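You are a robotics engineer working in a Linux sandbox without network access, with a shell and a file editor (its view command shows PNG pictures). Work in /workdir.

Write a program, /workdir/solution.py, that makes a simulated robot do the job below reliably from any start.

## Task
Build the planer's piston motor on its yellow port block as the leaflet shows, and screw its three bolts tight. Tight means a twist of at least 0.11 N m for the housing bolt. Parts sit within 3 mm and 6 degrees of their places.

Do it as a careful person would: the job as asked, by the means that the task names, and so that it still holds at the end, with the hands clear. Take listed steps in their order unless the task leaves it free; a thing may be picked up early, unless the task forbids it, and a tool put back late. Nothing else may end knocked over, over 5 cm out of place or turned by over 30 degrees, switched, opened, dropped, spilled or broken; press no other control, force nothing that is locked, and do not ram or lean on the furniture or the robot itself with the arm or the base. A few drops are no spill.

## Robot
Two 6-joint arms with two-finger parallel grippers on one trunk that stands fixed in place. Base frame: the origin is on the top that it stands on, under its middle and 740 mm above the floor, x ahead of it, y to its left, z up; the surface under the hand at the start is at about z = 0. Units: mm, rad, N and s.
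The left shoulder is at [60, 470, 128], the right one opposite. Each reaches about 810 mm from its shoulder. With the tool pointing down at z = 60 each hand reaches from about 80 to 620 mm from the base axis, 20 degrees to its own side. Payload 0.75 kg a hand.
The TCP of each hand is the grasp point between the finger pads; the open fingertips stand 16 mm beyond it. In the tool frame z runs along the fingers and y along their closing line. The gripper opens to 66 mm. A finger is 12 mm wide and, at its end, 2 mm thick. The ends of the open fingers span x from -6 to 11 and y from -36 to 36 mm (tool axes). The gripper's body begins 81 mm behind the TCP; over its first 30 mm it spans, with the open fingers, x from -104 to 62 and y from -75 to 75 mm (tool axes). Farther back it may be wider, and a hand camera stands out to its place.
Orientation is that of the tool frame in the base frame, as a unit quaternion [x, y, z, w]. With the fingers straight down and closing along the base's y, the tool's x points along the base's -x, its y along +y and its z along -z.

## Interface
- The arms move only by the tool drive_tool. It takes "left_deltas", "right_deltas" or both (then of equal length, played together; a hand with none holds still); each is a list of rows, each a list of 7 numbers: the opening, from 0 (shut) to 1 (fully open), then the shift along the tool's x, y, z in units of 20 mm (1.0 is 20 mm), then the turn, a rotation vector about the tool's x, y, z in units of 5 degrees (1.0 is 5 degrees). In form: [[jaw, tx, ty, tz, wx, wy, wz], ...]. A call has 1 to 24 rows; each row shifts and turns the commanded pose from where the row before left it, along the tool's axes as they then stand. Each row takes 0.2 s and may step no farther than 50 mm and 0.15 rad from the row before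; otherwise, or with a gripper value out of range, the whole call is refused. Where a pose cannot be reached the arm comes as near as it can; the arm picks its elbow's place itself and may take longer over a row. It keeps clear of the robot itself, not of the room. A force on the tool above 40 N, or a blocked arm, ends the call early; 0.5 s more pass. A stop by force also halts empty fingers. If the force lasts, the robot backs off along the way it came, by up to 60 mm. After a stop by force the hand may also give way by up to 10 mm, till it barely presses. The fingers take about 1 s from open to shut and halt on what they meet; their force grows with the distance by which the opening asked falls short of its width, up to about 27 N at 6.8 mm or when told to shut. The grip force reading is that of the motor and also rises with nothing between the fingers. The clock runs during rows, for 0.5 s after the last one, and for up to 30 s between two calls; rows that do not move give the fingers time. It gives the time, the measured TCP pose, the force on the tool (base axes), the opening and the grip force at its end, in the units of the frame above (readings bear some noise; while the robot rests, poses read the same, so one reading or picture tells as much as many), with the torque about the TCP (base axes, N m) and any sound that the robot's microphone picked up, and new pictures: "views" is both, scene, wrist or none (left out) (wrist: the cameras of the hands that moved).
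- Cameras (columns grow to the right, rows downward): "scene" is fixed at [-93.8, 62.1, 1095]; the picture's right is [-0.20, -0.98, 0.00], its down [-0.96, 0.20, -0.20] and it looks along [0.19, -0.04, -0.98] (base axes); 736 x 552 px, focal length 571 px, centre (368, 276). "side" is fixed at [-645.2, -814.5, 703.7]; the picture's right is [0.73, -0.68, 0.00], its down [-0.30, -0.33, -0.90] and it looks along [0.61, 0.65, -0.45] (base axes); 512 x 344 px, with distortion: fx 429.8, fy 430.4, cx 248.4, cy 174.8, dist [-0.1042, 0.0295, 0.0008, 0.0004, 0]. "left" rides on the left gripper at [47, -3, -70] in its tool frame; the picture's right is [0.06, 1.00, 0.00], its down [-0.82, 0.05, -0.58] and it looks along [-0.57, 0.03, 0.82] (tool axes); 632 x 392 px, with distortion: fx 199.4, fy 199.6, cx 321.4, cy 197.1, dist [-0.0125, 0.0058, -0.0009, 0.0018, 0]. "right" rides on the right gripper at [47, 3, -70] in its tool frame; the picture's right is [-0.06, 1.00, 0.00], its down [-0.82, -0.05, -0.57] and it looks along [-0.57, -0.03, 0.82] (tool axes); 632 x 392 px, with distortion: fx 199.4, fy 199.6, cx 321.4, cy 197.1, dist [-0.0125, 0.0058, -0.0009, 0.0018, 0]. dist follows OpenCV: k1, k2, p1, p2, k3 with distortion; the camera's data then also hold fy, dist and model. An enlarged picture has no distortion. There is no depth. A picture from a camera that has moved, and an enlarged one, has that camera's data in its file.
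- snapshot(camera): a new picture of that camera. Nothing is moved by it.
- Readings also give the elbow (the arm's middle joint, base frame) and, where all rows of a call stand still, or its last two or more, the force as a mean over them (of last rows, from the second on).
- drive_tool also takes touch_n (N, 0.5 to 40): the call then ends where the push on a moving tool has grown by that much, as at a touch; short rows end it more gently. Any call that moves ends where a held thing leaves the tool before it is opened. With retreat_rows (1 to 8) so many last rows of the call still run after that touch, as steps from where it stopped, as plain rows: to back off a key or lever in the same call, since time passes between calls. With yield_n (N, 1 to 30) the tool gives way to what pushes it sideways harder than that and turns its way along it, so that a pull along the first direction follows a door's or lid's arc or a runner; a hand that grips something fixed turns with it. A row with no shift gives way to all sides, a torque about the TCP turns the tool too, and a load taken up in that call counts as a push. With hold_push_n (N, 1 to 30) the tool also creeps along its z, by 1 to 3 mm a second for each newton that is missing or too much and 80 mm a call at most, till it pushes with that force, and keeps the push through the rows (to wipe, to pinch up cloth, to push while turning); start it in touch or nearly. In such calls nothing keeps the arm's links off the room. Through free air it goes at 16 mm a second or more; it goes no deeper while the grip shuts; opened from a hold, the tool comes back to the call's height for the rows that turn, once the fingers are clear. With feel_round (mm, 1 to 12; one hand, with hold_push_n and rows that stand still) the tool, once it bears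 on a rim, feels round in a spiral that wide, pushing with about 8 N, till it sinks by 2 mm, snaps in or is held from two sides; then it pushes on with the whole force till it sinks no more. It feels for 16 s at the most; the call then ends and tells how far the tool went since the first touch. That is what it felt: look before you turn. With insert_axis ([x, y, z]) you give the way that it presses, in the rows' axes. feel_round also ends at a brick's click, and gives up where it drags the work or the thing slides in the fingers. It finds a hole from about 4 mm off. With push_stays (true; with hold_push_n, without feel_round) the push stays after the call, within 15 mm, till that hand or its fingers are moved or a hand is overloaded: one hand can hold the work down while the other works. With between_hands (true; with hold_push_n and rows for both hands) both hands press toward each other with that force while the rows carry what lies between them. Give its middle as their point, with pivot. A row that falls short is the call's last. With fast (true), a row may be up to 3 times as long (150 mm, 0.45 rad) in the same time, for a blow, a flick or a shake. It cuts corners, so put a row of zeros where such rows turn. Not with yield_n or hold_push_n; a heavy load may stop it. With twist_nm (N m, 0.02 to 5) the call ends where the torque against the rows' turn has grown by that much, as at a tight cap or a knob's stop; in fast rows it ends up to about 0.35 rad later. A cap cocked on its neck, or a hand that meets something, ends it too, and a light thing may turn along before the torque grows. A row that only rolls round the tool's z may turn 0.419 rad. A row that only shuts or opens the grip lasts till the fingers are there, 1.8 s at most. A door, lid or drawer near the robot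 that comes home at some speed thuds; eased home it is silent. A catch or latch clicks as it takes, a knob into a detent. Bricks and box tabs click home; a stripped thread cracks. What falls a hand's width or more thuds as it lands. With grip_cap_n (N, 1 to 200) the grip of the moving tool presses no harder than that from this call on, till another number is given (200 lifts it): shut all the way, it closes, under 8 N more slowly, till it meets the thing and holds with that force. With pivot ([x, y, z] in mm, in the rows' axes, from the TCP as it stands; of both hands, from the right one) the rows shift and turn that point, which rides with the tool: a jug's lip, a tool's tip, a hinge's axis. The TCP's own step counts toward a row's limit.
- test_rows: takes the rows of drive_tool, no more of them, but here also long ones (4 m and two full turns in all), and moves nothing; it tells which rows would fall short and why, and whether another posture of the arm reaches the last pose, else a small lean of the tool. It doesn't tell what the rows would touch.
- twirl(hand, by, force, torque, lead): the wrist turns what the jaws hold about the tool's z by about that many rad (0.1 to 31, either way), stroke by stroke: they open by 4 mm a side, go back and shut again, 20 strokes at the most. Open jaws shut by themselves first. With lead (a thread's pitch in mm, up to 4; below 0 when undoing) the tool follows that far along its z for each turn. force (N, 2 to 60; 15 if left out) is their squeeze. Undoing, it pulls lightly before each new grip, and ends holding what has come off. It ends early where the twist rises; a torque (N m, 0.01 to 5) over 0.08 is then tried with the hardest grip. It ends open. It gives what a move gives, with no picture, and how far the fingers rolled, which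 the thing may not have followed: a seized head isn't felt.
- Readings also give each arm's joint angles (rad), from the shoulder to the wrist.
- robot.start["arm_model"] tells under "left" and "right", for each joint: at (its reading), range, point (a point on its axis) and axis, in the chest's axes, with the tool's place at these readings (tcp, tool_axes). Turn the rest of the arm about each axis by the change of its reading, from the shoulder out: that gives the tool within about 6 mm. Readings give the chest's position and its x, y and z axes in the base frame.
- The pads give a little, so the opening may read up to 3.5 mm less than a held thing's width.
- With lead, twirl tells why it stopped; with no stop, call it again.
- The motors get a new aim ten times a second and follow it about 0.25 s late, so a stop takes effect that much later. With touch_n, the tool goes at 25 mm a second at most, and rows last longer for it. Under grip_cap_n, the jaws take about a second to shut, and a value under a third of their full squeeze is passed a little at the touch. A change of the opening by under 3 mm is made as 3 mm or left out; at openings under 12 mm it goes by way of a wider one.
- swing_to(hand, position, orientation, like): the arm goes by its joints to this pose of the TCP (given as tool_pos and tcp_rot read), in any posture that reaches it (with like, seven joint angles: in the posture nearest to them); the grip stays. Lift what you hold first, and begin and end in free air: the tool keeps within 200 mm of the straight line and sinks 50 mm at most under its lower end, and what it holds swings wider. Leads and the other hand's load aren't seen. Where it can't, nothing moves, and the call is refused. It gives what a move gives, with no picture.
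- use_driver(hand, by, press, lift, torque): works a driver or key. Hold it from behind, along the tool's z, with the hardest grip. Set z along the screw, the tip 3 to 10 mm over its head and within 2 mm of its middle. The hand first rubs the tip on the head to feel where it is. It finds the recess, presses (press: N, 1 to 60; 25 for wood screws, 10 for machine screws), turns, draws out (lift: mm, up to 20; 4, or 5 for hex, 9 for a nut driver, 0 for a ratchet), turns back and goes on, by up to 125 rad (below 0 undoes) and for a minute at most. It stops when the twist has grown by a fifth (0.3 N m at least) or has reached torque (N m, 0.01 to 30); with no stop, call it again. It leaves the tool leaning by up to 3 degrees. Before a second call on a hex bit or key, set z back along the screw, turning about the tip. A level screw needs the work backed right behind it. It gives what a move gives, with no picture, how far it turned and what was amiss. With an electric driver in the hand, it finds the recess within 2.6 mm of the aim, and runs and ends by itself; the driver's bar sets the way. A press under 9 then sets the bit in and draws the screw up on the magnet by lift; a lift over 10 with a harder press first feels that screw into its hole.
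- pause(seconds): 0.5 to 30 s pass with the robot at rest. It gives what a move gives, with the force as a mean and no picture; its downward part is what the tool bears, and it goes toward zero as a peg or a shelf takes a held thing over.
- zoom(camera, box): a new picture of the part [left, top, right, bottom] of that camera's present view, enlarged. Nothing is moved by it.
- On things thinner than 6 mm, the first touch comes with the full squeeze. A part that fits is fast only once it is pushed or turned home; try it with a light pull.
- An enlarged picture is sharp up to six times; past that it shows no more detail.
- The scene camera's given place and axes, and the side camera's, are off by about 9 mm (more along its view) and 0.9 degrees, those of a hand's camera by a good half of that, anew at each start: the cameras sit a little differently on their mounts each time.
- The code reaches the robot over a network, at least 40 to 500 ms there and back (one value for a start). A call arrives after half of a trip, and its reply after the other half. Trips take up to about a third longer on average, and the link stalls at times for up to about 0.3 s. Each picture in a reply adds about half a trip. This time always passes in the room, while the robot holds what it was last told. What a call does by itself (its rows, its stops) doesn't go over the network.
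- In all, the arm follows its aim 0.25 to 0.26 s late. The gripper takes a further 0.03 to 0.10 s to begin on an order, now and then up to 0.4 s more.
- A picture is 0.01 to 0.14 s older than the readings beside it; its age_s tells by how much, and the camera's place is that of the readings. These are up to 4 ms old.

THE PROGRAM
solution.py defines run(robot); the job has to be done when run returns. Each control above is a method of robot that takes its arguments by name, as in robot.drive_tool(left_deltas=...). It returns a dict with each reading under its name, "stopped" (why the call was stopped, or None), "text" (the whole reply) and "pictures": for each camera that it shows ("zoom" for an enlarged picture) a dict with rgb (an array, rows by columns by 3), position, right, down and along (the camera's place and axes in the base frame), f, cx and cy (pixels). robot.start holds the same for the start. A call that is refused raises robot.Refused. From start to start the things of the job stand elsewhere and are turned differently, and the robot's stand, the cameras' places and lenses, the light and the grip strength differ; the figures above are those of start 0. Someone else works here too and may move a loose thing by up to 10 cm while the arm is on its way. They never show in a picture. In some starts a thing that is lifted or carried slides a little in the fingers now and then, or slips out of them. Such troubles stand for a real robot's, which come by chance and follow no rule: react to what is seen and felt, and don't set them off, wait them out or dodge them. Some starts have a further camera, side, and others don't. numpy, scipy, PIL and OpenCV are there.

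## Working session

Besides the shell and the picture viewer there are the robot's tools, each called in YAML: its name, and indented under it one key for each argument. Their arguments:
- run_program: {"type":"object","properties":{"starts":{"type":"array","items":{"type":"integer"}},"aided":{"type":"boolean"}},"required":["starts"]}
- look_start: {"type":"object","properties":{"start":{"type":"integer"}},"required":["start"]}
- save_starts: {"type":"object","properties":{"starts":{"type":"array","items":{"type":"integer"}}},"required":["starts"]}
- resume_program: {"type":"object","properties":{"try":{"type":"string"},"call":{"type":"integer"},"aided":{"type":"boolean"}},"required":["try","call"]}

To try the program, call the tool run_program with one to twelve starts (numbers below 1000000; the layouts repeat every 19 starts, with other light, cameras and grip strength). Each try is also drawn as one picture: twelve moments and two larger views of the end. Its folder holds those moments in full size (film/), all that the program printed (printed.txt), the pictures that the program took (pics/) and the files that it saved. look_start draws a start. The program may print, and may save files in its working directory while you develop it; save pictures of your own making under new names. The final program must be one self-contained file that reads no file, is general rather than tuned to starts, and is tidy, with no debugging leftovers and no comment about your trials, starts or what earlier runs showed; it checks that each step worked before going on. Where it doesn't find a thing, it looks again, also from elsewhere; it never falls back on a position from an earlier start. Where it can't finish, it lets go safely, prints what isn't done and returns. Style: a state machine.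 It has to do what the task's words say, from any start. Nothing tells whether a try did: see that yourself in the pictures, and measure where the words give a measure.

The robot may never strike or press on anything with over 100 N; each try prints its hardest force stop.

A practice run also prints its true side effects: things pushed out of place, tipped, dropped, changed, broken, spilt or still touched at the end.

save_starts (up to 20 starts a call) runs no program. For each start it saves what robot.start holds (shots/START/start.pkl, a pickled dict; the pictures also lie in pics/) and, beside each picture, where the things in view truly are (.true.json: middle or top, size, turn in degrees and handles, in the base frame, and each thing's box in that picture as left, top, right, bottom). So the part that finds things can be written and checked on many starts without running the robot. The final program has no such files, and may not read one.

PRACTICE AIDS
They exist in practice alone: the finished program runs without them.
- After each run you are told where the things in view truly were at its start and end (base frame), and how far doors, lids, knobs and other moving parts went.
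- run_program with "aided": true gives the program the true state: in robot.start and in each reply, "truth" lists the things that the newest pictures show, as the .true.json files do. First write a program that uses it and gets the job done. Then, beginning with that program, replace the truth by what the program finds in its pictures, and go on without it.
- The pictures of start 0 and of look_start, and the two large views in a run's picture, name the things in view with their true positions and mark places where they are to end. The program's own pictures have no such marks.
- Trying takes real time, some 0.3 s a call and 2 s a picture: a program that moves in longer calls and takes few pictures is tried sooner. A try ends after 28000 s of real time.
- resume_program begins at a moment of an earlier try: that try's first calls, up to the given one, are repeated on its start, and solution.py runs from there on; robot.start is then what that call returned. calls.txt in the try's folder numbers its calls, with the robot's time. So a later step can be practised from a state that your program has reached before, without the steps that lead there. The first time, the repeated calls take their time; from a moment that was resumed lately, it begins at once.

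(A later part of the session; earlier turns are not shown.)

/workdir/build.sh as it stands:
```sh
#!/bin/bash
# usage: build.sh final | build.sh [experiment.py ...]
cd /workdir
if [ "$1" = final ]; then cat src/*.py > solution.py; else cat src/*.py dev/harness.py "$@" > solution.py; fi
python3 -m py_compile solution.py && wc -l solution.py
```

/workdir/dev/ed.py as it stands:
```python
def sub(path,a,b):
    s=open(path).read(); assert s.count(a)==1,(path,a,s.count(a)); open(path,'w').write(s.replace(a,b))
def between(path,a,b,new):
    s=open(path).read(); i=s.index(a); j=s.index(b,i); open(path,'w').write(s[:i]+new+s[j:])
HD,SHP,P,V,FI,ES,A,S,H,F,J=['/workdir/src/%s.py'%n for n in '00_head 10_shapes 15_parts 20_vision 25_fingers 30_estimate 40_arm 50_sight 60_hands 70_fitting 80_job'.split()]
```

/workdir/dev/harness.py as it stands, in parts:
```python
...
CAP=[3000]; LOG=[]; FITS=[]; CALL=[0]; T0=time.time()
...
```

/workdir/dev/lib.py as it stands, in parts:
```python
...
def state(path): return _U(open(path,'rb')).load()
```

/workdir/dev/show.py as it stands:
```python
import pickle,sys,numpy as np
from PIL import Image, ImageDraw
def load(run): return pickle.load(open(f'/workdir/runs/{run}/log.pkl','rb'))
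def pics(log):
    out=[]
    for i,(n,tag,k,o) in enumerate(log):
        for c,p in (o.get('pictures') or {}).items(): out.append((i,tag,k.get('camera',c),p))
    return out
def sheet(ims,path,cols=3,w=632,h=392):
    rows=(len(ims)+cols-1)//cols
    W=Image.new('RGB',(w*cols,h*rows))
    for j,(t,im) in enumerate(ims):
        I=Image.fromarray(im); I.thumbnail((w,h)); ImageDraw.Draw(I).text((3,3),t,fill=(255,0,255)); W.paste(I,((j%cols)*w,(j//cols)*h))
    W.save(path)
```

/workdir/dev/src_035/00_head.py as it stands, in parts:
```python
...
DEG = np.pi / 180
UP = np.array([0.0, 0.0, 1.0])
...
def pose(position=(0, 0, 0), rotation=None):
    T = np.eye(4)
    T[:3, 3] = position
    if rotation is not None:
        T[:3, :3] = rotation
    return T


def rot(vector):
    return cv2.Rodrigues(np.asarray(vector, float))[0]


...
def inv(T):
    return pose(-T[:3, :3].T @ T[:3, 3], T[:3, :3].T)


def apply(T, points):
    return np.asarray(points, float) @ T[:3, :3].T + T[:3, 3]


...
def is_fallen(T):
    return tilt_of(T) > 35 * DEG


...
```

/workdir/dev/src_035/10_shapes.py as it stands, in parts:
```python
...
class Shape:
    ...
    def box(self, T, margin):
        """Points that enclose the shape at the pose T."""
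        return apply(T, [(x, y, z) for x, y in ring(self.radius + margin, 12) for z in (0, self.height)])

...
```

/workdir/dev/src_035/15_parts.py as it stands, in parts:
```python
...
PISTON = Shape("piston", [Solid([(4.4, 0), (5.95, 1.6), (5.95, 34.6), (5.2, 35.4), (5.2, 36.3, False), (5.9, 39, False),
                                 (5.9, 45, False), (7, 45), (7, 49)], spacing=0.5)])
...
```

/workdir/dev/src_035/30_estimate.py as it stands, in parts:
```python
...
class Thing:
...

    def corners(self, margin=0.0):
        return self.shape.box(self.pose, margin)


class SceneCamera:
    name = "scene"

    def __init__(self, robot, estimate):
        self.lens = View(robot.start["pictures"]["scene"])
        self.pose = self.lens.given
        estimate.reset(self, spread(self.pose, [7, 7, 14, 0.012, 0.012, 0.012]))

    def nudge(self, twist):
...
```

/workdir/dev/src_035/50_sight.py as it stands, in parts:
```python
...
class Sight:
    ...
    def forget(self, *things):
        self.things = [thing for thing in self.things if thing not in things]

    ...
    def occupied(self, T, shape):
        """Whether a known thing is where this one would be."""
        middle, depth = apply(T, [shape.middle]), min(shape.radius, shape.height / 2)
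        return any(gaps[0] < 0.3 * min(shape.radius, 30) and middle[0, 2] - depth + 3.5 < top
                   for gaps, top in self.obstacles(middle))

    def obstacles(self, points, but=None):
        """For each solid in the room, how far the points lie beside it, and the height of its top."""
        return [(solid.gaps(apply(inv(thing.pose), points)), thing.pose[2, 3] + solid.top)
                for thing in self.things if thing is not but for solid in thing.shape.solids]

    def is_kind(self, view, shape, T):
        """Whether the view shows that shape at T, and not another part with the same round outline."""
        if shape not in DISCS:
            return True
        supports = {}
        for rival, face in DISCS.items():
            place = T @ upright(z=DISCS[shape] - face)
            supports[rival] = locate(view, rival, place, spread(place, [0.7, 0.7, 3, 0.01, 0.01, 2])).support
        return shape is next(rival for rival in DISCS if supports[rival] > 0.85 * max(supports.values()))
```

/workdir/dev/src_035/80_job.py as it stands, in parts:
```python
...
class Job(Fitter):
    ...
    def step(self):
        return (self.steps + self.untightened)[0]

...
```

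View /workdir/pics/c1.png

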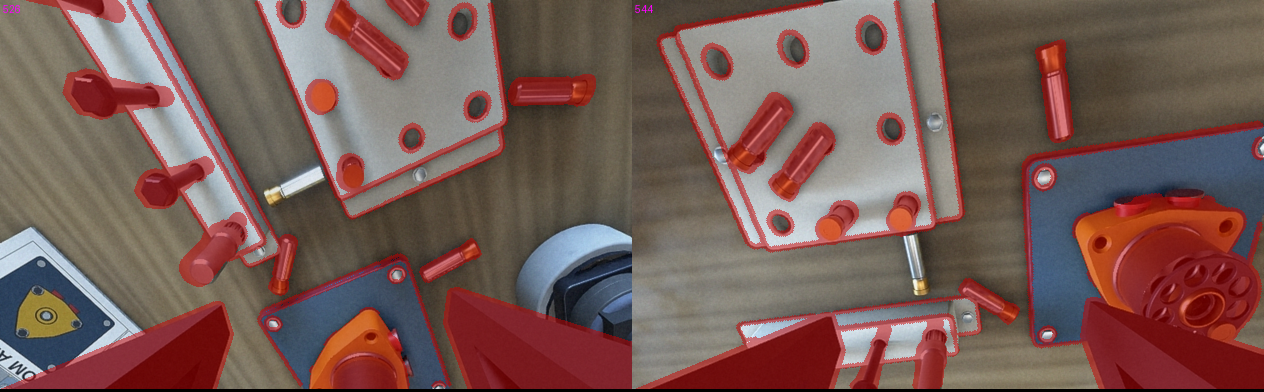

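```bash
cd /workdir/dev && python3 - <<'E'
from ed import *
sub(ES,'''    def corners(self, margin=0.0):
        return self.shape.box(self.pose, margin)
''','''    def corners(self, margin=0.0):
        return self.shape.box(self.pose, margin)

    def clearances(self, points):
        """For each of its solids, how far the points lie beside it, and the height of its top."""
        T, shape = self.pose, self.shape
        if is_fallen(T):
            axis = apply(T, np.linspace(0 * UP, shape.height * UP, 20))
            gaps = np.linalg.norm(points[:, None, :2] - axis[:, :2], axis=2).min(axis=1)
            return [(gaps - shape.radius, axis[:, 2].max() + shape.radius)]
        return [(solid.gaps(apply(inv(T), points)), T[2, 3] + solid.top) for solid in shape.solids]
''')
between(S,'    def obstacles(self','    def is_kind','''    def obstacles(self, points, but=None):
        return [entry for thing in self.things if thing is not but for entry in thing.clearances(points)]

''')
E
cat > h2.py <<'E'
from lib import *
job=state('/workdir/runs/031_start0/state_0504_trouble14.pkl')
job.forget(job.step.part)
T=pose((198,-173,7),rot([0,89*DEG,0]))@pose(-PISTON.middle)
print(job.occupied(T,PISTON))
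E
python3 h2.py; cd ..; cat > dev/p2.py <<'E'
SALT=4; NOTIGHT=True; CAP[0]=3000
PLAN=[dict(piston=0.35,shaft=1,bolt=0.7,stop='none'),dict(piston=0.2,shaft=1,bolt=0.7,valve=1,plate=1,guide=1,retainer=1,stop='none')]
E
./build.sh dev/p2.py dev/drop.py
```

```text
False
2108 solution.py
```

run_program:
  starts: [0,1,2,3,4,5]
  aided: true

```text
start 0: the program ran to its end; ended at 2149 s after 1067 calls; force stops 0; side effects: none; picture: runs/037_start0/film.png
truly, at the start (base frame, mm): valve plate middle [75.0, 145.0, 16.0], turned -70.0 degrees; cylinder barrel middle [175.0, 179.0, 24.0], turned -86.0 degrees; ball guide middle [295.0, 129.0, 7.0], turned -108.0 degrees; piston retainer middle [75.0, 235.0, 15.0], turned -90.0 degrees; motor piston middle [59.0, -169.0, 29.0], turned -90.0 degrees; motor piston middle [59.0, -215.0, 29.0], turned -90.0 degrees; motor piston middle [59.0, -261.0, 29.0], turned -90.0 degrees; motor piston middle [105.0, -169.0, 29.0], turned -90.0 degrees; motor piston middle [105.0, -215.0, 29.0], turned -90.0 degrees; motor piston middle [105.0, -261.0, 29.0], turned -90.0 degrees; motor piston middle [151.0, -169.0, 29.0], turned -90.0 degrees; motor piston middle [151.0, -215.0, 29.0], turned -90.0 degrees; motor piston middle [151.0, -261.0, 29.0], turned -90.0 degrees; drive shaft middle [250.0, -166.0, 58.0], turned -90.0 degrees; thrust plate middle [75.0, 325.0, 16.0], turned -90.0 degrees; motor housing middle [210.0, 320.0, 49.0], turned -80.0 degrees
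truly, at the end (base frame, mm): valve plate middle [210.0, 0.0, 51.0], turned -90.0 degrees; cylinder barrel middle [210.0, 0.0, 77.0], turned -90.0 degrees; ball guide middle [210.0, 0.0, 100.0], turned -90.0 degrees; piston retainer middle [210.0, 0.0, 103.0], turned -90.0 degrees; motor piston middle [213.0, 21.0, 85.0], turned -113.0 degrees; motor piston middle [226.0, 14.0, 85.0], turned -106.0 degrees; motor piston middle [231.0, 0.0, 85.0], turned -105.0 degrees; motor piston middle [190.0, -7.0, 85.0], turned -99.0 degrees; motor piston middle [189.0, 8.0, 85.0], turned -98.0 degrees; motor piston middle [199.0, 19.0, 85.0], turned 82.0 degrees; motor piston middle [226.0, -14.0, 85.0], turned -102.0 degrees; motor piston middle [213.0, -21.0, 85.0], turned -94.0 degrees; motor piston middle [199.0, -19.0, 85.0], turned -76.0 degrees; drive shaft middle [210.0, 0.0, 108.0], turned -130.0 degrees; thrust plate middle [210.0, 0.0, 112.0], turned -81.0 degrees; motor housing middle [219.0, 0.0, 93.0], turned -89.0 degrees
Trouble: the ball guide is not where it should be
Trouble: rehearsed drop
Trouble: rehearsed drop
Trouble: rehearsed drop
Trouble: rehearsed drop
Trouble: rehearsed drop
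Trouble: dev: search cut
Trouble: the housing bolt is not where it should be
Traceback (most recent call last):
  File "solution.py", line 1352, in hover
    self.travel(arm, pointing_down((*place, height), heading))
    ~~~~~~~~~~~^^^^^^^^^^^^^^^^^^^^^^^^^^^^^^^^^^^^^^^^^^^^^^^
  File "solution.py", line 1339, in travel
    arm.settle()
    ~~~~~~~~~~^^
  File "solution.py", line 999, in settle
    reply = self.robot.swing_to(
  File "solution.py", line 1938, in g
    if time.time()-T0>CAP[0]: raise TimeoutError('dev cap')
                              ^^^^^^^^^^^^^^^^^^^^^^^^^^^^^
TimeoutError: dev cap
calls 1068 wall 3002 cpu 399

start 1: the program ran to its end; ended at 1680 s after 940 calls; force stops 0; side effects: none; picture: runs/037_start1/film.png
truly, at the start (base frame, mm): valve plate middle [75.0, 145.0, 16.0], turned -70.0 degrees; cylinder barrel middle [180.0, 167.0, 24.0], turned -102.0 degrees; ball guide middle [262.0, 170.0, 7.0], turned -65.0 degrees; piston retainer middle [75.0, 235.0, 15.0], turned -90.0 degrees; motor piston middle [59.0, -169.0, 29.0], turned -90.0 degrees; motor piston middle [59.0, -215.0, 29.0], turned -90.0 degrees; motor piston middle [59.0, -261.0, 29.0], turned -90.0 degrees; motor piston middle [105.0, -169.0, 29.0], turned -90.0 degrees; motor piston middle [105.0, -215.0, 29.0], turned -90.0 degrees; motor piston middle [105.0, -261.0, 29.0], turned -90.0 degrees; motor piston middle [151.0, -169.0, 29.0], turned -90.0 degrees; motor piston middle [151.0, -215.0, 29.0], turned -90.0 degrees; motor piston middle [151.0, -261.0, 29.0], turned -90.0 degrees; drive shaft middle [250.0, -166.0, 58.0], turned -90.0 degrees; thrust plate middle [75.0, 325.0, 16.0], turned -90.0 degrees; motor housing middle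 [226.0, 285.0, 49.0], turned -89.0 degrees
truly, at the end (base frame, mm): cylinder barrel middle [210.0, 0.0, 77.0], turned -90.0 degrees; ball guide middle [210.0, 0.0, 100.0], turned -52.0 degrees; piston retainer middle [210.0, 0.0, 103.0], turned -130.0 degrees; motor piston middle [213.0, 21.0, 85.0], turned -112.0 degrees; motor piston middle [226.0, 13.0, 85.0], turned -107.0 degrees; motor piston middle [232.0, 0.0, 85.0], turned -101.0 degrees; motor piston middle [237.0, -118.0, 6.0], turned 142.0 degrees; motor piston middle [190.0, 7.0, 85.0], turned -95.0 degrees; motor piston middle [199.0, 19.0, 85.0], turned -95.0 degrees; motor piston middle [227.0, -14.0, 85.0], turned -102.0 degrees; motor piston middle [214.0, -21.0, 85.0], turned -90.0 degrees; motor piston middle [199.0, -19.0, 85.0], turned -74.0 degrees; drive shaft middle [248.0, -170.0, 57.0], turned -87.0 degrees; thrust plate middle [75.0, 325.0, 16.0], turned -90.0 degrees; motor housing middle [265.0, 323.0, 49.0], turned -90.0 degrees; housing bolt middle [250.0, -212.0, 54.0], turned -90.0 degrees
Trouble: rehearsed drop
Trouble: stopped in row 8 (left hand): the held thing left the tool; the commanded pose is now the measured one
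Trouble: stopped in row 9 (left hand): the held thing left the tool; the commanded pose is now the measured one
Trouble: rehearsed drop
Trouble: rehearsed drop
Trouble: rehearsed drop
Trouble: rehearsed drop
Trouble: the hand is held up
Trouble: the hand is held up
Trouble: the hand is held up
Trouble: the hand is held up
Trouble: the drive shaft is not where it should be
Trouble: dev: search cut
Not fitted: drive shaft, thrust plate, motor housing, housing bolt, housing bolt, housing bolt
Bolts not tight: 3
calls 940 wall 1876 cpu 300

start 2: the program ran to its end; ended at 1368 s after 826 calls; force stops 6, the hardest at 52 N; side effects: none; picture: runs/037_start2/film.png
truly, at the start (base frame, mm): valve plate middle [75.0, 145.0, 16.0], turned -70.0 degrees; cylinder barrel middle [161.0, 146.0, 24.0], turned -96.0 degrees; ball guide middle [236.0, 163.0, 7.0], turned -112.0 degrees; piston retainer middle [75.0, 235.0, 15.0], turned -90.0 degrees; motor piston middle [59.0, -169.0, 29.0], turned -90.0 degrees; motor piston middle [59.0, -215.0, 29.0], turned -90.0 degrees; motor piston middle [59.0, -261.0, 29.0], turned -90.0 degrees; motor piston middle [105.0, -169.0, 29.0], turned -90.0 degrees; motor piston middle [105.0, -215.0, 29.0], turned -90.0 degrees; motor piston middle [105.0, -261.0, 29.0], turned -90.0 degrees; motor piston middle [151.0, -169.0, 29.0], turned -90.0 degrees; motor piston middle [151.0, -215.0, 29.0], turned -90.0 degrees; motor piston middle [151.0, -261.0, 29.0], turned -90.0 degrees; drive shaft middle [250.0, -166.0, 58.0], turned -90.0 degrees; thrust plate middle [75.0, 325.0, 16.0], turned -90.0 degrees; motor housing middle [286.0, 265.0, 49.0], turned -102.0 degrees
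truly, at the end (base frame, mm): valve plate middle [210.0, 0.0, 51.0], turned -91.0 degrees; cylinder barrel middle [210.0, 0.0, 77.0], turned -63.0 degrees; ball guide middle [210.0, 0.0, 100.0], turned -13.0 degrees; piston retainer middle [210.0, 1.0, 103.0], turned -63.0 degrees; motor piston middle [209.0, -21.0, 85.0], turned -81.0 degrees; motor piston middle [223.0, -17.0, 85.0], turned -108.0 degrees; motor piston middle [208.0, -170.0, 6.0], turned 57.0 degrees; motor piston middle [192.0, 12.0, 85.0], turned -67.0 degrees; motor piston middle [189.0, -2.0, 85.0], turned -72.0 degrees; motor piston middle [195.0, -15.0, 85.0], turned -77.0 degrees; motor piston middle [230.0, 10.0, 85.0], turned -75.0 degrees; motor piston middle [219.0, 20.0, 85.0], turned -40.0 degrees; motor piston middle [204.0, 21.0, 85.0], turned -41.0 degrees; drive shaft middle [228.0, -95.0, 10.0], turned -91.0 degrees; thrust plate middle [75.0, 325.0, 16.0], turned -90.0 degrees; motor housing middle [286.0, 265.0, 49.0], turned -102.0 degrees
Trouble: stopped in row 5 (left hand): the held thing left the tool; the commanded pose is now the measured one
Trouble: rehearsed drop
Trouble: rehearsed drop
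Trouble: stopped in row 5 (right hand): the held thing left the tool; the commanded pose is now the measured one
Trouble: stopped in row 5 (right hand): the force on the tool passed its limit at 46 N (the readings are from after the stop); the commanded pose is now the measured one
Trouble: stopped in row 5 (right hand): the force on the tool passed its limit at 42 N (the readings are from after the stop); the commanded pose is now the measured one
Trouble: stopped in row 5 (right hand): the force on the tool passed its limit at 40 N (the readings are from after the stop); the commanded pose is now the measured one
Trouble: rehearsed drop
Trouble: stopped in row 4 (right hand): the force on the tool passed its limit at 52 N (the readings are from after the stop); the commanded pose is now the measured one
Trouble: stopped in row 4 (right hand): the force on the tool passed its limit at 40 N (the readings are from after the stop); the commanded pose is now the measured one
Trouble: the hand does not get there
Trouble: stopped in row 5 (right hand): the force on the tool passed its limit at 40 N (the readings are from after the stop); the commanded pose is now the measured one
Not fitted: drive shaft, thrust plate, motor housing, housing bolt, housing bolt, housing bolt
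Bolts not tight: 3
calls 826 wall 1667 cpu 225

start 3: the program ran to its end; ended at 2479 s after 1130 calls; force stops 0; side effects: none; picture: runs/037_start3/film.png
truly, at the start (base frame, mm): valve plate middle [75.0, 145.0, 16.0], turned -70.0 degrees; cylinder barrel middle [174.0, 146.0, 24.0], turned -76.0 degrees; ball guide middle [307.0, 158.0, 7.0], turned -117.0 degrees; piston retainer middle [75.0, 235.0, 15.0], turned -90.0 degrees; motor piston middle [59.0, -169.0, 29.0], turned -90.0 degrees; motor piston middle [59.0, -215.0, 29.0], turned -90.0 degrees; motor piston middle [59.0, -261.0, 29.0], turned -90.0 degrees; motor piston middle [105.0, -169.0, 29.0], turned -90.0 degrees; motor piston middle [105.0, -215.0, 29.0], turned -90.0 degrees; motor piston middle [105.0, -261.0, 29.0], turned -90.0 degrees; motor piston middle [151.0, -169.0, 29.0], turned -90.0 degrees; motor piston middle [151.0, -215.0, 29.0], turned -90.0 degrees; motor piston middle [151.0, -261.0, 29.0], turned -90.0 degrees; drive shaft middle [250.0, -166.0, 58.0], turned -90.0 degrees; thrust plate middle [75.0, 325.0, 16.0], turned -90.0 degrees; motor housing middle [290.0, 276.0, 49.0], turned -80.0 degrees
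truly, at the end (base frame, mm): valve plate middle [210.0, 0.0, 51.0], turned -90.0 degrees; cylinder barrel middle [210.0, 0.0, 77.0], turned -90.0 degrees; ball guide middle [210.0, 0.0, 100.0], turned -9.0 degrees; piston retainer middle [210.0, -1.0, 103.0], turned -90.0 degrees; motor piston middle [214.0, 21.0, 85.0], turned -116.0 degrees; motor piston middle [227.0, 14.0, 85.0], turned -108.0 degrees; motor piston middle [232.0, -1.0, 85.0], turned -108.0 degrees; motor piston middle [190.0, -8.0, 85.0], turned 177.0 degrees; drive shaft middle [210.0, 0.0, 108.0], turned -88.0 degrees; thrust plate middle [210.0, -1.0, 112.0], turned -73.0 degrees; motor housing middle [218.0, 0.0, 93.0], turned -90.0 degrees; housing bolt middle [257.0, 0.0, 92.0], turned -36.0 degrees; housing bolt middle [171.0, -120.0, 12.0], turned 11.0 degrees; housing bolt middle [340.0, -191.0, 6.0], turned -53.0 degrees; hydraulic oil bottle middle [565.0, 510.0, 109.0], turned -78.0 degrees; piston motor leaflet middle [471.0, -102.0, 133.0], turned -77.0 degrees
Trouble: rehearsed drop
Trouble: rehearsed drop
Trouble: rehearsed drop
Trouble: rehearsed drop
Trouble: rehearsed drop
Trouble: rehearsed drop
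Trouble: rehearsed drop
Trouble: rehearsed drop
Trouble: rehearsed drop
Trouble: rehearsed drop
Trouble: dev: search cut
Traceback (most recent call last):
  File "solution.py", line 1459, in grasp
    self.travel(arm, hold.tool(max(depth + 45, CRUISE - tips)))
    ~~~~~~~~~~~^^^^^^^^^^^^^^^^^^^^^^^^^^^^^^^^^^^^^^^^^^^^^^^^
  File "solution.py", line 1339, in travel
    arm.settle()
    ~~~~~~~~~~^^
  File "solution.py", line 999, in settle
    reply = self.robot.swing_to(
  File "solution.py", line 1938, in g
    if time.time()-T0>CAP[0]: raise TimeoutError('dev cap')
                              ^^^^^^^^^^^^^^^^^^^^^^^^^^^^^
TimeoutError: dev cap
calls 1131 wall 3008 cpu 415

start 4: the program ran to its end; ended at 1625 s after 900 calls; force stops 0; side effects: none; picture: runs/037_start4/film.png
truly, at the start (base frame, mm): valve plate middle [75.0, 145.0, 16.0], turned -70.0 degrees; cylinder barrel middle [165.0, 177.0, 24.0], turned -84.0 degrees; ball guide middle [237.0, 138.0, 7.0], turned -82.0 degrees; piston retainer middle [75.0, 235.0, 15.0], turned -90.0 degrees; motor piston middle [59.0, -169.0, 29.0], turned -90.0 degrees; motor piston middle [59.0, -215.0, 29.0], turned -90.0 degrees; motor piston middle [59.0, -261.0, 29.0], turned -90.0 degrees; motor piston middle [105.0, -169.0, 29.0], turned -90.0 degrees; motor piston middle [105.0, -215.0, 29.0], turned -90.0 degrees; motor piston middle [105.0, -261.0, 29.0], turned -90.0 degrees; motor piston middle [151.0, -169.0, 29.0], turned -90.0 degrees; motor piston middle [151.0, -215.0, 29.0], turned -90.0 degrees; motor piston middle [151.0, -261.0, 29.0], turned -90.0 degrees; drive shaft middle [250.0, -166.0, 58.0], turned -90.0 degrees; thrust plate middle [75.0, 325.0,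 16.0], turned -90.0 degrees; motor housing middle [255.0, 313.0, 49.0], turned -98.0 degrees
truly, at the end (base frame, mm): valve plate middle [210.0, 0.0, 51.0], turned -91.0 degrees; cylinder barrel middle [210.0, 0.0, 77.0], turned -90.0 degrees; ball guide middle [210.0, 0.0, 100.0], turned -81.0 degrees; piston retainer middle [210.0, 0.0, 103.0], turned -90.0 degrees; motor piston middle [214.0, 21.0, 85.0], turned -114.0 degrees; motor piston middle [226.0, 13.0, 85.0], turned -107.0 degrees; motor piston middle [232.0, 0.0, 85.0], turned -108.0 degrees; motor piston middle [190.0, -8.0, 85.0], turned -91.0 degrees; motor piston middle [189.0, 7.0, 85.0], turned -100.0 degrees; motor piston middle [199.0, 18.0, 85.0], turned -94.0 degrees; motor piston middle [226.0, -14.0, 85.0], turned -102.0 degrees; motor piston middle [213.0, -22.0, 85.0], turned -77.0 degrees; motor piston middle [199.0, -19.0, 85.0], turned -75.0 degrees; drive shaft middle [210.0, 0.0, 108.0], turned -48.0 degrees; thrust plate middle [210.0, 0.0, 112.0], turned -57.0 degrees; motor housing middle [218.0, 0.0, 93.0], turned -90.0 degrees
Trouble: the valve plate does not reach its seat
Trouble: rehearsed drop
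Trouble: rehearsed drop
Trouble: the thrust plate cannot be taken as it lies
Trouble: the thrust plate cannot be taken as it lies
Trouble: the thrust plate cannot be taken as it lies
Trouble: rehearsed drop
Trouble: rehearsed drop
Trouble: rehearsed drop
Bolts not tight: 3
calls 900 wall 2188 cpu 219

start 5: the program ran to its end; ended at 1687 s after 943 calls; force stops 0; side effects: none; picture: runs/037_start5/film.png
truly, at the start (base frame, mm): valve plate middle [75.0, 145.0, 16.0], turned -70.0 degrees; cylinder barrel middle [192.0, 155.0, 24.0], turned -79.0 degrees; ball guide middle [280.0, 202.0, 7.0], turned -82.0 degrees; piston retainer middle [75.0, 235.0, 15.0], turned -90.0 degrees; motor piston middle [59.0, -169.0, 29.0], turned -90.0 degrees; motor piston middle [59.0, -215.0, 29.0], turned -90.0 degrees; motor piston middle [59.0, -261.0, 29.0], turned -90.0 degrees; motor piston middle [105.0, -169.0, 29.0], turned -90.0 degrees; motor piston middle [105.0, -215.0, 29.0], turned -90.0 degrees; motor piston middle [105.0, -261.0, 29.0], turned -90.0 degrees; motor piston middle [151.0, -169.0, 29.0], turned -90.0 degrees; motor piston middle [151.0, -215.0, 29.0], turned -90.0 degrees; motor piston middle [151.0, -261.0, 29.0], turned -90.0 degrees; drive shaft middle [250.0, -166.0, 58.0], turned -90.0 degrees; thrust plate middle [75.0, 325.0, 16.0], turned -90.0 degrees; motor housing middle [301.0, 310.0, 49.0], turned -55.0 degrees
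truly, at the end (base frame, mm): valve plate middle [210.0, 0.0, 51.0], turned -90.0 degrees; cylinder barrel middle [210.0, 0.0, 77.0], turned -88.0 degrees; ball guide middle [210.0, 0.0, 100.0], turned -148.0 degrees; piston retainer middle [210.0, 0.0, 103.0], turned 172.0 degrees; motor piston middle [200.0, -19.0, 85.0], turned -108.0 degrees; motor piston middle [214.0, -22.0, 85.0], turned -114.0 degrees; motor piston middle [227.0, -13.0, 85.0], turned -108.0 degrees; motor piston middle [199.0, 18.0, 85.0], turned -97.0 degrees; motor piston middle [190.0, 7.0, 85.0], turned -96.0 degrees; motor piston middle [190.0, -8.0, 85.0], turned -90.0 degrees; motor piston middle [232.0, 1.0, 85.0], turned -99.0 degrees; motor piston middle [226.0, 14.0, 85.0], turned -90.0 degrees; motor piston middle [213.0, 21.0, 85.0], turned -90.0 degrees; drive shaft middle [210.0, 0.0, 108.0], turned -86.0 degrees; thrust plate middle [210.0, 0.0, 112.0], turned -57.0 degrees; motor housing middle [219.0, 0.0, 93.0], turned -90.0 degrees
Trouble: rehearsed drop
Trouble: rehearsed drop
Trouble: rehearsed drop
Trouble: rehearsed drop
Trouble: rehearsed drop
Trouble: rehearsed drop
Trouble: the motor housing is not where it should be
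Bolts not tight: 3
calls 943 wall 2226 cpu 289
```

```bash
cd /workdir; for s in 0 1 2; do echo "=== $s"; grep -E "TROUBLE|COMB|CONFIRM|DROPPED|FAILED|SWUNG|HOLD.*cost [0-9]{3}" runs/037_start$s/notes.txt | cut -c1-150; done
```

```text
=== 0
[114] TROUBLE fetch ball guide 17 Trouble('the ball guide is not where it should be')
[124] CONFIRM ball guide False [297.53 131.44   6.9 ] 0 -> [297.53 131.44   6.9 ] 0
[128] COMB [198.  31. 398. 231.] 0 [[314.0, 224.0, 7.0]]
[136] CONFIRM ball guide True [313.65 224.17   6.71] 9 -> [314.69 224.31   5.65] 1
[292] DROPPED piston row 3 of 25 [ 119.29 -239.3   186.07]
[292] TROUBLE fit piston 12 Trouble('rehearsed drop')
[302] CONFIRM piston False [ 119.36 -240.61   28.19] 0 -> [ 119.36 -240.61   28.19] 0
[310] CONFIRM piston False [ 111.41 -259.82   28.19] 0 -> [ 111.41 -259.82   28.19] 0
[314] COMB [  19. -341.  219. -141.] 0 [[127.0, -223.0, 24.0], [110.0, -241.0, 30.0], [127.0, -224.0, 24.0]]
[322] CONFIRM piston True [ 127.49 -223.44   24.26] 89 -> [ 127.33 -223.24   24.45] 88
[512] SWUNG piston tilt 70 slant 70 [ 125.96 -224.5    75.81] w 12.4 pivot [-0.45 -0.   47.46]
[518] SWUNG piston tilt 21 slant 11 [ 101.53 -174.72  167.84] w 12.4 pivot [-0.13  0.11 47.74]
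[554] DROPPED drive shaft row 6 of 20 [237.78 -98.   239.25]
[554] TROUBLE fit drive shaft 6 Trouble('rehearsed drop')
[564] CONFIRM drive shaft False [ 236.82 -100.74   57.63] 0 -> [ 236.82 -100.74   57.63] 0
[572] CONFIRM drive shaft False [ 255.29 -165.29   57.63] 0 -> [ 255.29 -165.29   57.63] 0
[576] COMB [ 137. -201.  337.   -1.] 0 [[169.0, -135.0, 13.0], [168.0, -136.0, 11.0], [167.0, -136.0, 24.0]]
[584] CONFIRM drive shaft True [ 169.09 -135.29   12.81] 98 -> [ 169.05 -135.15   13.74] 98
[611] SWUNG drive shaft tilt 18 slant 18 [ 143.72 -113.92   77.15] w 15.1 pivot [ -1.41  -0.17 102.14]
[617] SWUNG drive shaft tilt 14 slant 4 [ 101.23 -179.08  140.24] w 15.1 pivot [ -0.1    0.05 100.9 ]
[768] DROPPED housing bolt row 5 of 22 [ 254.17 -159.14  244.75]
[768] TROUBLE fit housing bolt 3 Trouble('rehearsed drop')
[778] CONFIRM housing bolt False [ 256.05 -158.18   53.74] 1 -> [ 256.05 -158.18   53.74] 1
[786] CONFIRM housing bolt False [ 256.33 -210.26   53.74] 1 -> [ 256.33 -210.26   53.74] 1
[790] COMB [ 156. -258.  356.  -58.] 0 [[310.0, -98.0, 6.0], [310.0, -98.0, 7.0], [307.0, -103.0, 13.0]]
[798] CONFIRM housing bolt True [310.09 -97.76   6.02] 87 -> [310.48 -99.     5.8 ] 88
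[814] DROPPED housing bolt row lift [ 244.15 -260.67  154.53]
[814] TROUBLE fit housing bolt 3 Trouble('rehearsed drop')
[824] CONFIRM housing bolt True [ 247.08 -258.54   53.86] 1 -> [ 244.97 -258.64   83.51] 0
[882] DROPPED housing bolt row 11 of 22 [ 205.82 -107.54  242.63]
[882] TROUBLE fit housing bolt 2 Trouble('rehearsed drop')
[892] CONFIRM housing bolt False [ 206.53 -105.52   53.7 ] 1 -> [ 206.53 -105.52   53.7 ] 1
[900] CONFIRM housing bolt False [ 256.96 -303.84   53.7 ] 1 -> [ 256.96 -303.84   53.7 ] 1
[904] COMB [ 107. -206.  307.   -6.] 0 [[274.0, -119.0, 6.0], [265.0, -123.0, 19.0]]
[917] CONFIRM housing bolt False [ 273.57 -118.97    5.68] 86 -> [ 274.55 -119.58    3.35] 84
[925] CONFIRM housing bolt False [ 264.88 -122.77   18.96] 80 -> [ 264.88 -122.77   18.96] 80
[929] COMB [ 107. -206.  307.   -6.] -1.3 [[274.0, -119.0, 6.0], [271.0, -119.0, 8.0]]
[942] CONFIRM housing bolt False [ 274.11 -119.01    5.85] 88 -> [ 274.52 -119.56    3.58] 84
[946] COMB [ 137. -240.  293.  -80.] 0 [[271.0, -120.0, 8.0], [274.0, -118.0, 5.0]]
[953] COMB [137. -80. 293.  80.] 0 []
[961] COMB [ -20. -240.  137.  -80.] 0 []
[965] COMB [ 293. -240.  450.  -80.] 0 []
[972] COMB [-20. -80. 137.  80.] 0 []
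[972] TROUBLE find housing bolt 2 Lost('dev: search cut')
[972] FAILED housing bolt 2
[979] TROUBLE fetch housing bolt 1 Trouble('the housing bolt is not where it should be')
[989] CONFIRM housing bolt False [310.5  -99.17   5.87] 88 -> [310.5  -99.17   6.24] 87
[997] CONFIRM housing bolt False [ 256.33 -210.26   53.74] 1 -> [ 256.33 -210.26   53.74] 1
[1001] COMB [ 211. -199.  411.    1.] 0 [[273.0, -119.0, 6.0], [377.0, -97.0, 7.0], [273.0, -119.0, 7.0]]
[1014] CONFIRM housing bolt False [ 273.45 -119.21    5.93] 87 -> [ 275.91 -119.58    5.93] 88
[1022] CONFIRM housing bolt False [376.64 -96.95   7.  ] 86 -> [376.64 -96.95   6.24] 87
[1035] CONFIRM housing bolt False [ 273.26 -119.34    6.54] 87 -> [ 276.12 -119.43    5.96] 88
[1040] COMB [ 211. -199.  411.    1.] -1.3 [[377.0, -98.0, 6.0], [273.0, -120.0, 6.0]]
[1048] CONFIRM housing bolt False [377.06 -97.59   5.84] 87 -> [377.06 -97.59   6.24] 87
[1052] COMB [ 293. -240.  450.  -80.] 0 []
[1056] COMB [ 137. -240.  293.  -80.] 0 [[274.0, -119.0, 6.0], [272.0, -120.0, 8.0]]
[1063] COMB [293. -80. 450.  80.] 0 [[377.0, -98.0, 6.0], [376.0, -94.0, 10.0]]
[1067] COMB [137. -80. 293.  80.] 0 []
[1068] TROUBLE find housing bolt 1 TimeoutError('dev cap')
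    r=_comb(self,thing,area,floors,turn); note('COMB',np.round(area),turn,[np.round(apply(T,thing.shape.middle)).tolist() for T in r]); return r
=== 1
[69] DROPPED valve plate row 8 of 19 [173.69  32.45 147.39]
[69] TROUBLE fit valve plate 19 Trouble('rehearsed drop')
[79] CONFIRM valve plate False [174.23  34.26  15.43] 0 -> [174.23  34.26  15.43] 0
[87] CONFIRM valve plate False [ 72.37 144.61  15.43] 0 -> [ 72.37 144.61  15.43] 0
[91] COMB [ 74. -66. 274. 134.] 0 [[133.0, 76.0, 12.0]]
[99] CONFIRM valve plate True [133.13  76.14  12.4 ] 21 -> [133.21  76.02  13.29] 21
[114] TROUBLE fetch valve plate 19 Trouble('stopped in row 8 (left hand): the held thing left the tool; the commanded pose is now the measured one')
[124] CONFIRM valve plate True [132.99  73.97  13.09] 21 -> [135.18  75.21  13.23] 21
[136] TROUBLE fetch valve plate 19 Trouble('stopped in row 9 (left hand): the held thing left the tool; the commanded pose is now the measured one')
[147] CONFIRM valve plate True [135.75  74.09  13.02] 21 -> [140.03  75.28  12.38] 8
[224] DROPPED ball guide row 4 of 17 [244.76 124.99 146.89]
[224] TROUBLE fit ball guide 17 Trouble('rehearsed drop')
[234] CONFIRM ball guide False [244.97 126.61   6.83] 0 -> [244.97 126.61   6.83] 0
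[242] CONFIRM ball guide True [258.29 167.51   6.83] 0 -> [267.55 161.31   5.31] 1
[288] DROPPED piston retainer row 5 of 23 [106.36 176.21 145.26]
[288] TROUBLE fit piston retainer 16 Trouble('rehearsed drop')
[298] CONFIRM piston retainer False [106.51 177.65  14.93] 0 -> [106.51 177.65  14.93] 0
[306] CONFIRM piston retainer True [ 72.33 233.35  14.93] 0 -> [ 99.22 226.4   12.18] 18
[354] DROPPED piston row lift [  44.78 -269.39  102.26]
[354] TROUBLE fit piston 15 Trouble('rehearsed drop')
[369] CONFIRM piston True [  44.77 -271.73   28.02] 0 -> [  45.71 -271.58   40.57] 1
[537] DROPPED piston row 8 of 18 [158.59 -64.01 188.99]
[537] TROUBLE fit piston 10 Trouble('rehearsed drop')
[547] CONFIRM piston False [158.22 -65.52  28.22] 0 -> [158.22 -65.52  28.22] 0
[555] CONFIRM piston False [ 101.51 -169.68   28.22] 0 -> [ 101.51 -169.68   28.22] 0
[559] COMB [  58. -166.  258.   34.] 0 [[234.0, -119.0, 6.0], [233.0, -94.0, 7.0], [266.0, -112.0, 7.0]]
[567] CONFIRM piston True [ 233.72 -119.39    5.98] 89 -> [ 233.35 -119.67    6.55] 90
[656] HOLD piston cost 309 crowd 229 head 231 lean -22 [ 243.41 -107.64   19.92] tests 1
[678] TROUBLE fetch piston 7 Trouble('the hand is held up')
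[689] CONFIRM piston True [ 233.51 -119.64    6.51] 90 -> [ 233.58 -119.6     6.86] 90
[690] HOLD piston cost 309 crowd 230 head 231 lean -22 [ 243.46 -107.58   20.1 ] tests 1
[711] TROUBLE fetch piston 7 Trouble('the hand is held up')
[722] CONFIRM piston True [ 233.53 -119.58    6.75] 90 -> [ 233.54 -119.66    6.76] 90
[723] HOLD piston cost 309 crowd 230 head 231 lean -22 [ 243.4  -107.62   20.02] tests 1
[744] TROUBLE fetch piston 7 Trouble('the hand is held up')
[755] CONFIRM piston True [ 233.52 -119.65    6.64] 90 -> [ 233.53 -119.55    6.99] 90
[756] HOLD piston cost 307 crowd 229 head 230 lean -22 [ 243.44 -107.55   20.19] tests 1
[777] TROUBLE fetch piston 7 Trouble('the hand is held up')
[777] FAILED piston 7
[782] TROUBLE fetch drive shaft 6 Trouble('the drive shaft is not where it should be')
[792] CONFIRM drive shaft False [ 248.49 -169.4    57.66] 0 -> [ 248.49 -169.4    57.66] 0
[796] COMB [ 148. -269.  348.  -69.] 0 [[298.0, -243.0, 9.0], [300.0, -140.0, 8.0], [298.0, -262.0, 9.0]]
[804] CONFIRM drive shaft False [ 297.92 -243.11    8.73] 90 -> [ 297.92 -243.11    9.18] 90
[812] CONFIRM drive shaft False [ 300.11 -140.1     8.33] 91 -> [ 300.11 -140.1     9.18] 90
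[825] CONFIRM drive shaft False [ 297.89 -262.33    9.47] 90 -> [ 298.34 -258.38    8.5 ] 92
[830] COMB [ 148. -269.  348.  -69.] -1.3 [[301.0, -116.0, 9.0], [300.0, -143.0, 9.0], [299.0, -95.0, 9.0]]
[838] CONFIRM drive shaft False [ 300.82 -115.99    9.13] 90 -> [ 300.82 -115.99    9.18] 90
[846] CONFIRM drive shaft False [ 299.87 -142.63    9.03] 90 -> [ 299.87 -142.63    9.18] 90
[854] CONFIRM drive shaft False [299.04 -94.8    8.53] 91 -> [299.04 -94.8    9.18] 90
[858] COMB [ 137. -240.  293.  -80.] 0 [[302.0, -143.0, 10.0], [304.0, -98.0, 10.0], [301.0, -116.0, 9.0]]
[866] CONFIRM drive shaft False [304.21 -97.7    9.83] 90 -> [304.21 -97.7    9.18] 90
[874] CONFIRM drive shaft False [ 300.81 -115.65    8.82] 91 -> [ 300.81 -115.65    9.18] 90
[878] COMB [ 293. -240.  450.  -80.] 0 [[302.0, -133.0, 8.0], [299.0, -184.0, 9.0], [344.0, -234.0, 9.0]]
[886] CONFIRM drive shaft False [ 299.42 -183.9     8.96] 90 -> [ 299.42 -183.9     9.18] 90
[894] CONFIRM drive shaft False [ 343.71 -234.26    9.09] 90 -> [ 343.71 -234.26    9.18] 90
[898] COMB [ 137. -400.  293. -240.] 0 [[290.0, -281.0, 10.0]]
[906] CONFIRM drive shaft False [ 290.36 -281.09    9.51] 89 -> [ 290.36 -281.09    9.18] 90
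[910] COMB [137. -80. 293.  80.] 0 []
[914] COMB [ -20. -240.  137.  -80.] 0 [[94.0, -153.0, 40.0], [104.0, -148.0, 26.0], [103.0, -149.0, 28.0]]
[922] CONFIRM drive shaft False [  94.34 -153.27   40.14] 71 -> [  94.34 -153.27   40.14] 71
[930] CONFIRM drive shaft False [ 103.75 -148.32   26.3 ] 73 -> [ 103.75 -148.32   26.3 ] 73
[938] CONFIRM drive shaft False [ 103.11 -149.43   27.61] 108 -> [ 103.11 -149.43   27.61] 108
[938] TROUBLE find drive shaft 6 Lost('dev: search cut')
[938] FAILED drive shaft 6
=== 2
[66] TROUBLE fit valve plate 19 Trouble('stopped in row 5 (left hand): the held thing left the tool; the commanded pose is now the measured one')
[76] CONFIRM valve plate True [ 85.08 130.49  15.43] 0 -> [ 76.03 142.26  14.31] 1
[361] DROPPED piston row lift [ 111.57 -262.56  105.83]
[361] TROUBLE fit piston 10 Trouble('rehearsed drop')
[371] CONFIRM piston False [ 110.75 -264.23   28.21] 0 -> [ 110.75 -264.23   28.21] 0
[379] CONFIRM piston False [ 102.3  -260.71   28.21] 0 -> [ 102.3  -260.71   28.21] 0
[383] COMB [  11. -364.  211. -164.] 0 [[115.0, -258.0, 30.0], [112.0, -265.0, 42.0], [133.0, -253.0, 25.0]]
[396] CONFIRM piston False [ 114.7  -258.32   30.27] 8 -> [ 119.03 -263.18   32.01] 5
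[404] CONFIRM piston True [ 112.22 -265.46   41.86] 1 -> [ 111.99 -265.3    42.22] 0
[510] DROPPED piston row 2 of 23 [  57.19 -258.97  190.47]
[510] TROUBLE fit piston 7 Trouble('rehearsed drop')
[520] CONFIRM piston False [  57.52 -260.95   27.81] 0 -> [  57.52 -260.95   27.81] 0
[524] COMB [ -42. -361.  158. -161.] 0 [[60.0, -254.0, 24.0]]
[532] CONFIRM piston True [  60.43 -253.5    23.59] 90 -> [  60.53 -253.45   23.65] 91
[554] SWUNG piston tilt 58 slant 58 [  57.4  -254.77   72.92] w 12.5 pivot [-0.21  0.02 47.17]
[559] TROUBLE hang piston 7 Trouble('stopped in row 5 (right hand): the held thing left the tool; the commanded pose is now the measured one')
[569] CONFIRM piston False [  85.01 -175.46   23.09] 90 -> [  85.01 -175.46   24.34] 89
[577] CONFIRM piston False [  60.66 -253.42   23.09] 90 -> [  60.66 -253.42   23.09] 90
[581] COMB [ -15. -275.  185.  -75.] 0 []
[585] COMB [ -15. -275.  185.  -75.] -1.3 [[205.0, -172.0, 7.0]]
[594] CONFIRM piston True [ 205.45 -171.57    7.  ] 89 -> [ 204.78 -171.75    6.79] 90
[595] HOLD piston cost 315 crowd 227 head -33 lean 33 [ 217.71 -180.08   20.61] tests 1
[606] TROUBLE fetch piston 7 Trouble('stopped in row 5 (right hand): the force on the tool passed its limit at 46 N (the readings are from after the s
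[617] CONFIRM piston True [ 204.73 -171.83    6.64] 90 -> [ 204.78 -171.67    7.05] 90
[618] HOLD piston cost 311 crowd 223 head -33 lean 33 [ 217.66 -180.09   20.93] tests 1
[629] TROUBLE fetch piston 7 Trouble('stopped in row 5 (right hand): the force on the tool passed its limit at 42 N (the readings are from after the s
[640] CONFIRM piston True [ 204.76 -171.7     6.87] 90 -> [ 204.79 -171.59    6.75] 91
[641] HOLD piston cost 316 crowd 228 head -33 lean 33 [ 217.71 -179.94   20.21] tests 1
[652] TROUBLE fetch piston 7 Trouble('stopped in row 5 (right hand): the force on the tool passed its limit at 40 N (the readings are from after the s
[652] FAILED piston 7
[670] DROPPED drive shaft row 7 of 19 [228.49 -83.06 240.65]
[670] TROUBLE fit drive shaft 6 Trouble('rehearsed drop')
[680] CONFIRM drive shaft False [228.12 -84.52  57.6 ] 0 -> [228.12 -84.52  57.6 ] 0
[688] CONFIRM drive shaft False [ 247.76 -167.73   57.6 ] 0 -> [ 247.76 -167.73   57.6 ] 0
[692] COMB [ 128. -185.  328.   15.] 0 [[226.0, -96.0, 7.0], [227.0, -96.0, 6.0], [123.0, -143.0, 26.0]]
[700] CONFIRM drive shaft True [226.27 -96.04   7.27] 90 -> [225.87 -95.64   9.15] 90
[724] TROUBLE fetch drive shaft 6 Trouble('stopped in row 4 (right hand): the force on the tool passed its limit at 52 N (the readings are from after 
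[735] CONFIRM drive shaft True [225.72 -95.77   9.4 ] 91 -> [225.88 -95.67   9.1 ] 90
[757] TROUBLE fetch drive shaft 6 Trouble('stopped in row 4 (right hand): the force on the tool passed its limit at 40 N (the readings are from after 
[768] CONFIRM drive shaft True [225.76 -95.84   9.34] 91 -> [226.   -95.67   9.  ] 90
[790] TROUBLE fetch drive shaft 6 Trouble('the hand does not get there')
[801] CONFIRM drive shaft True [225.88 -95.8    9.26] 91 -> [225.94 -95.63   9.1 ] 90
[823] TROUBLE fetch drive shaft 6 Trouble('stopped in row 5 (right hand): the force on the tool passed its limit at 40 N (the readings are from after 
[823] FAILED drive shaft 6
```

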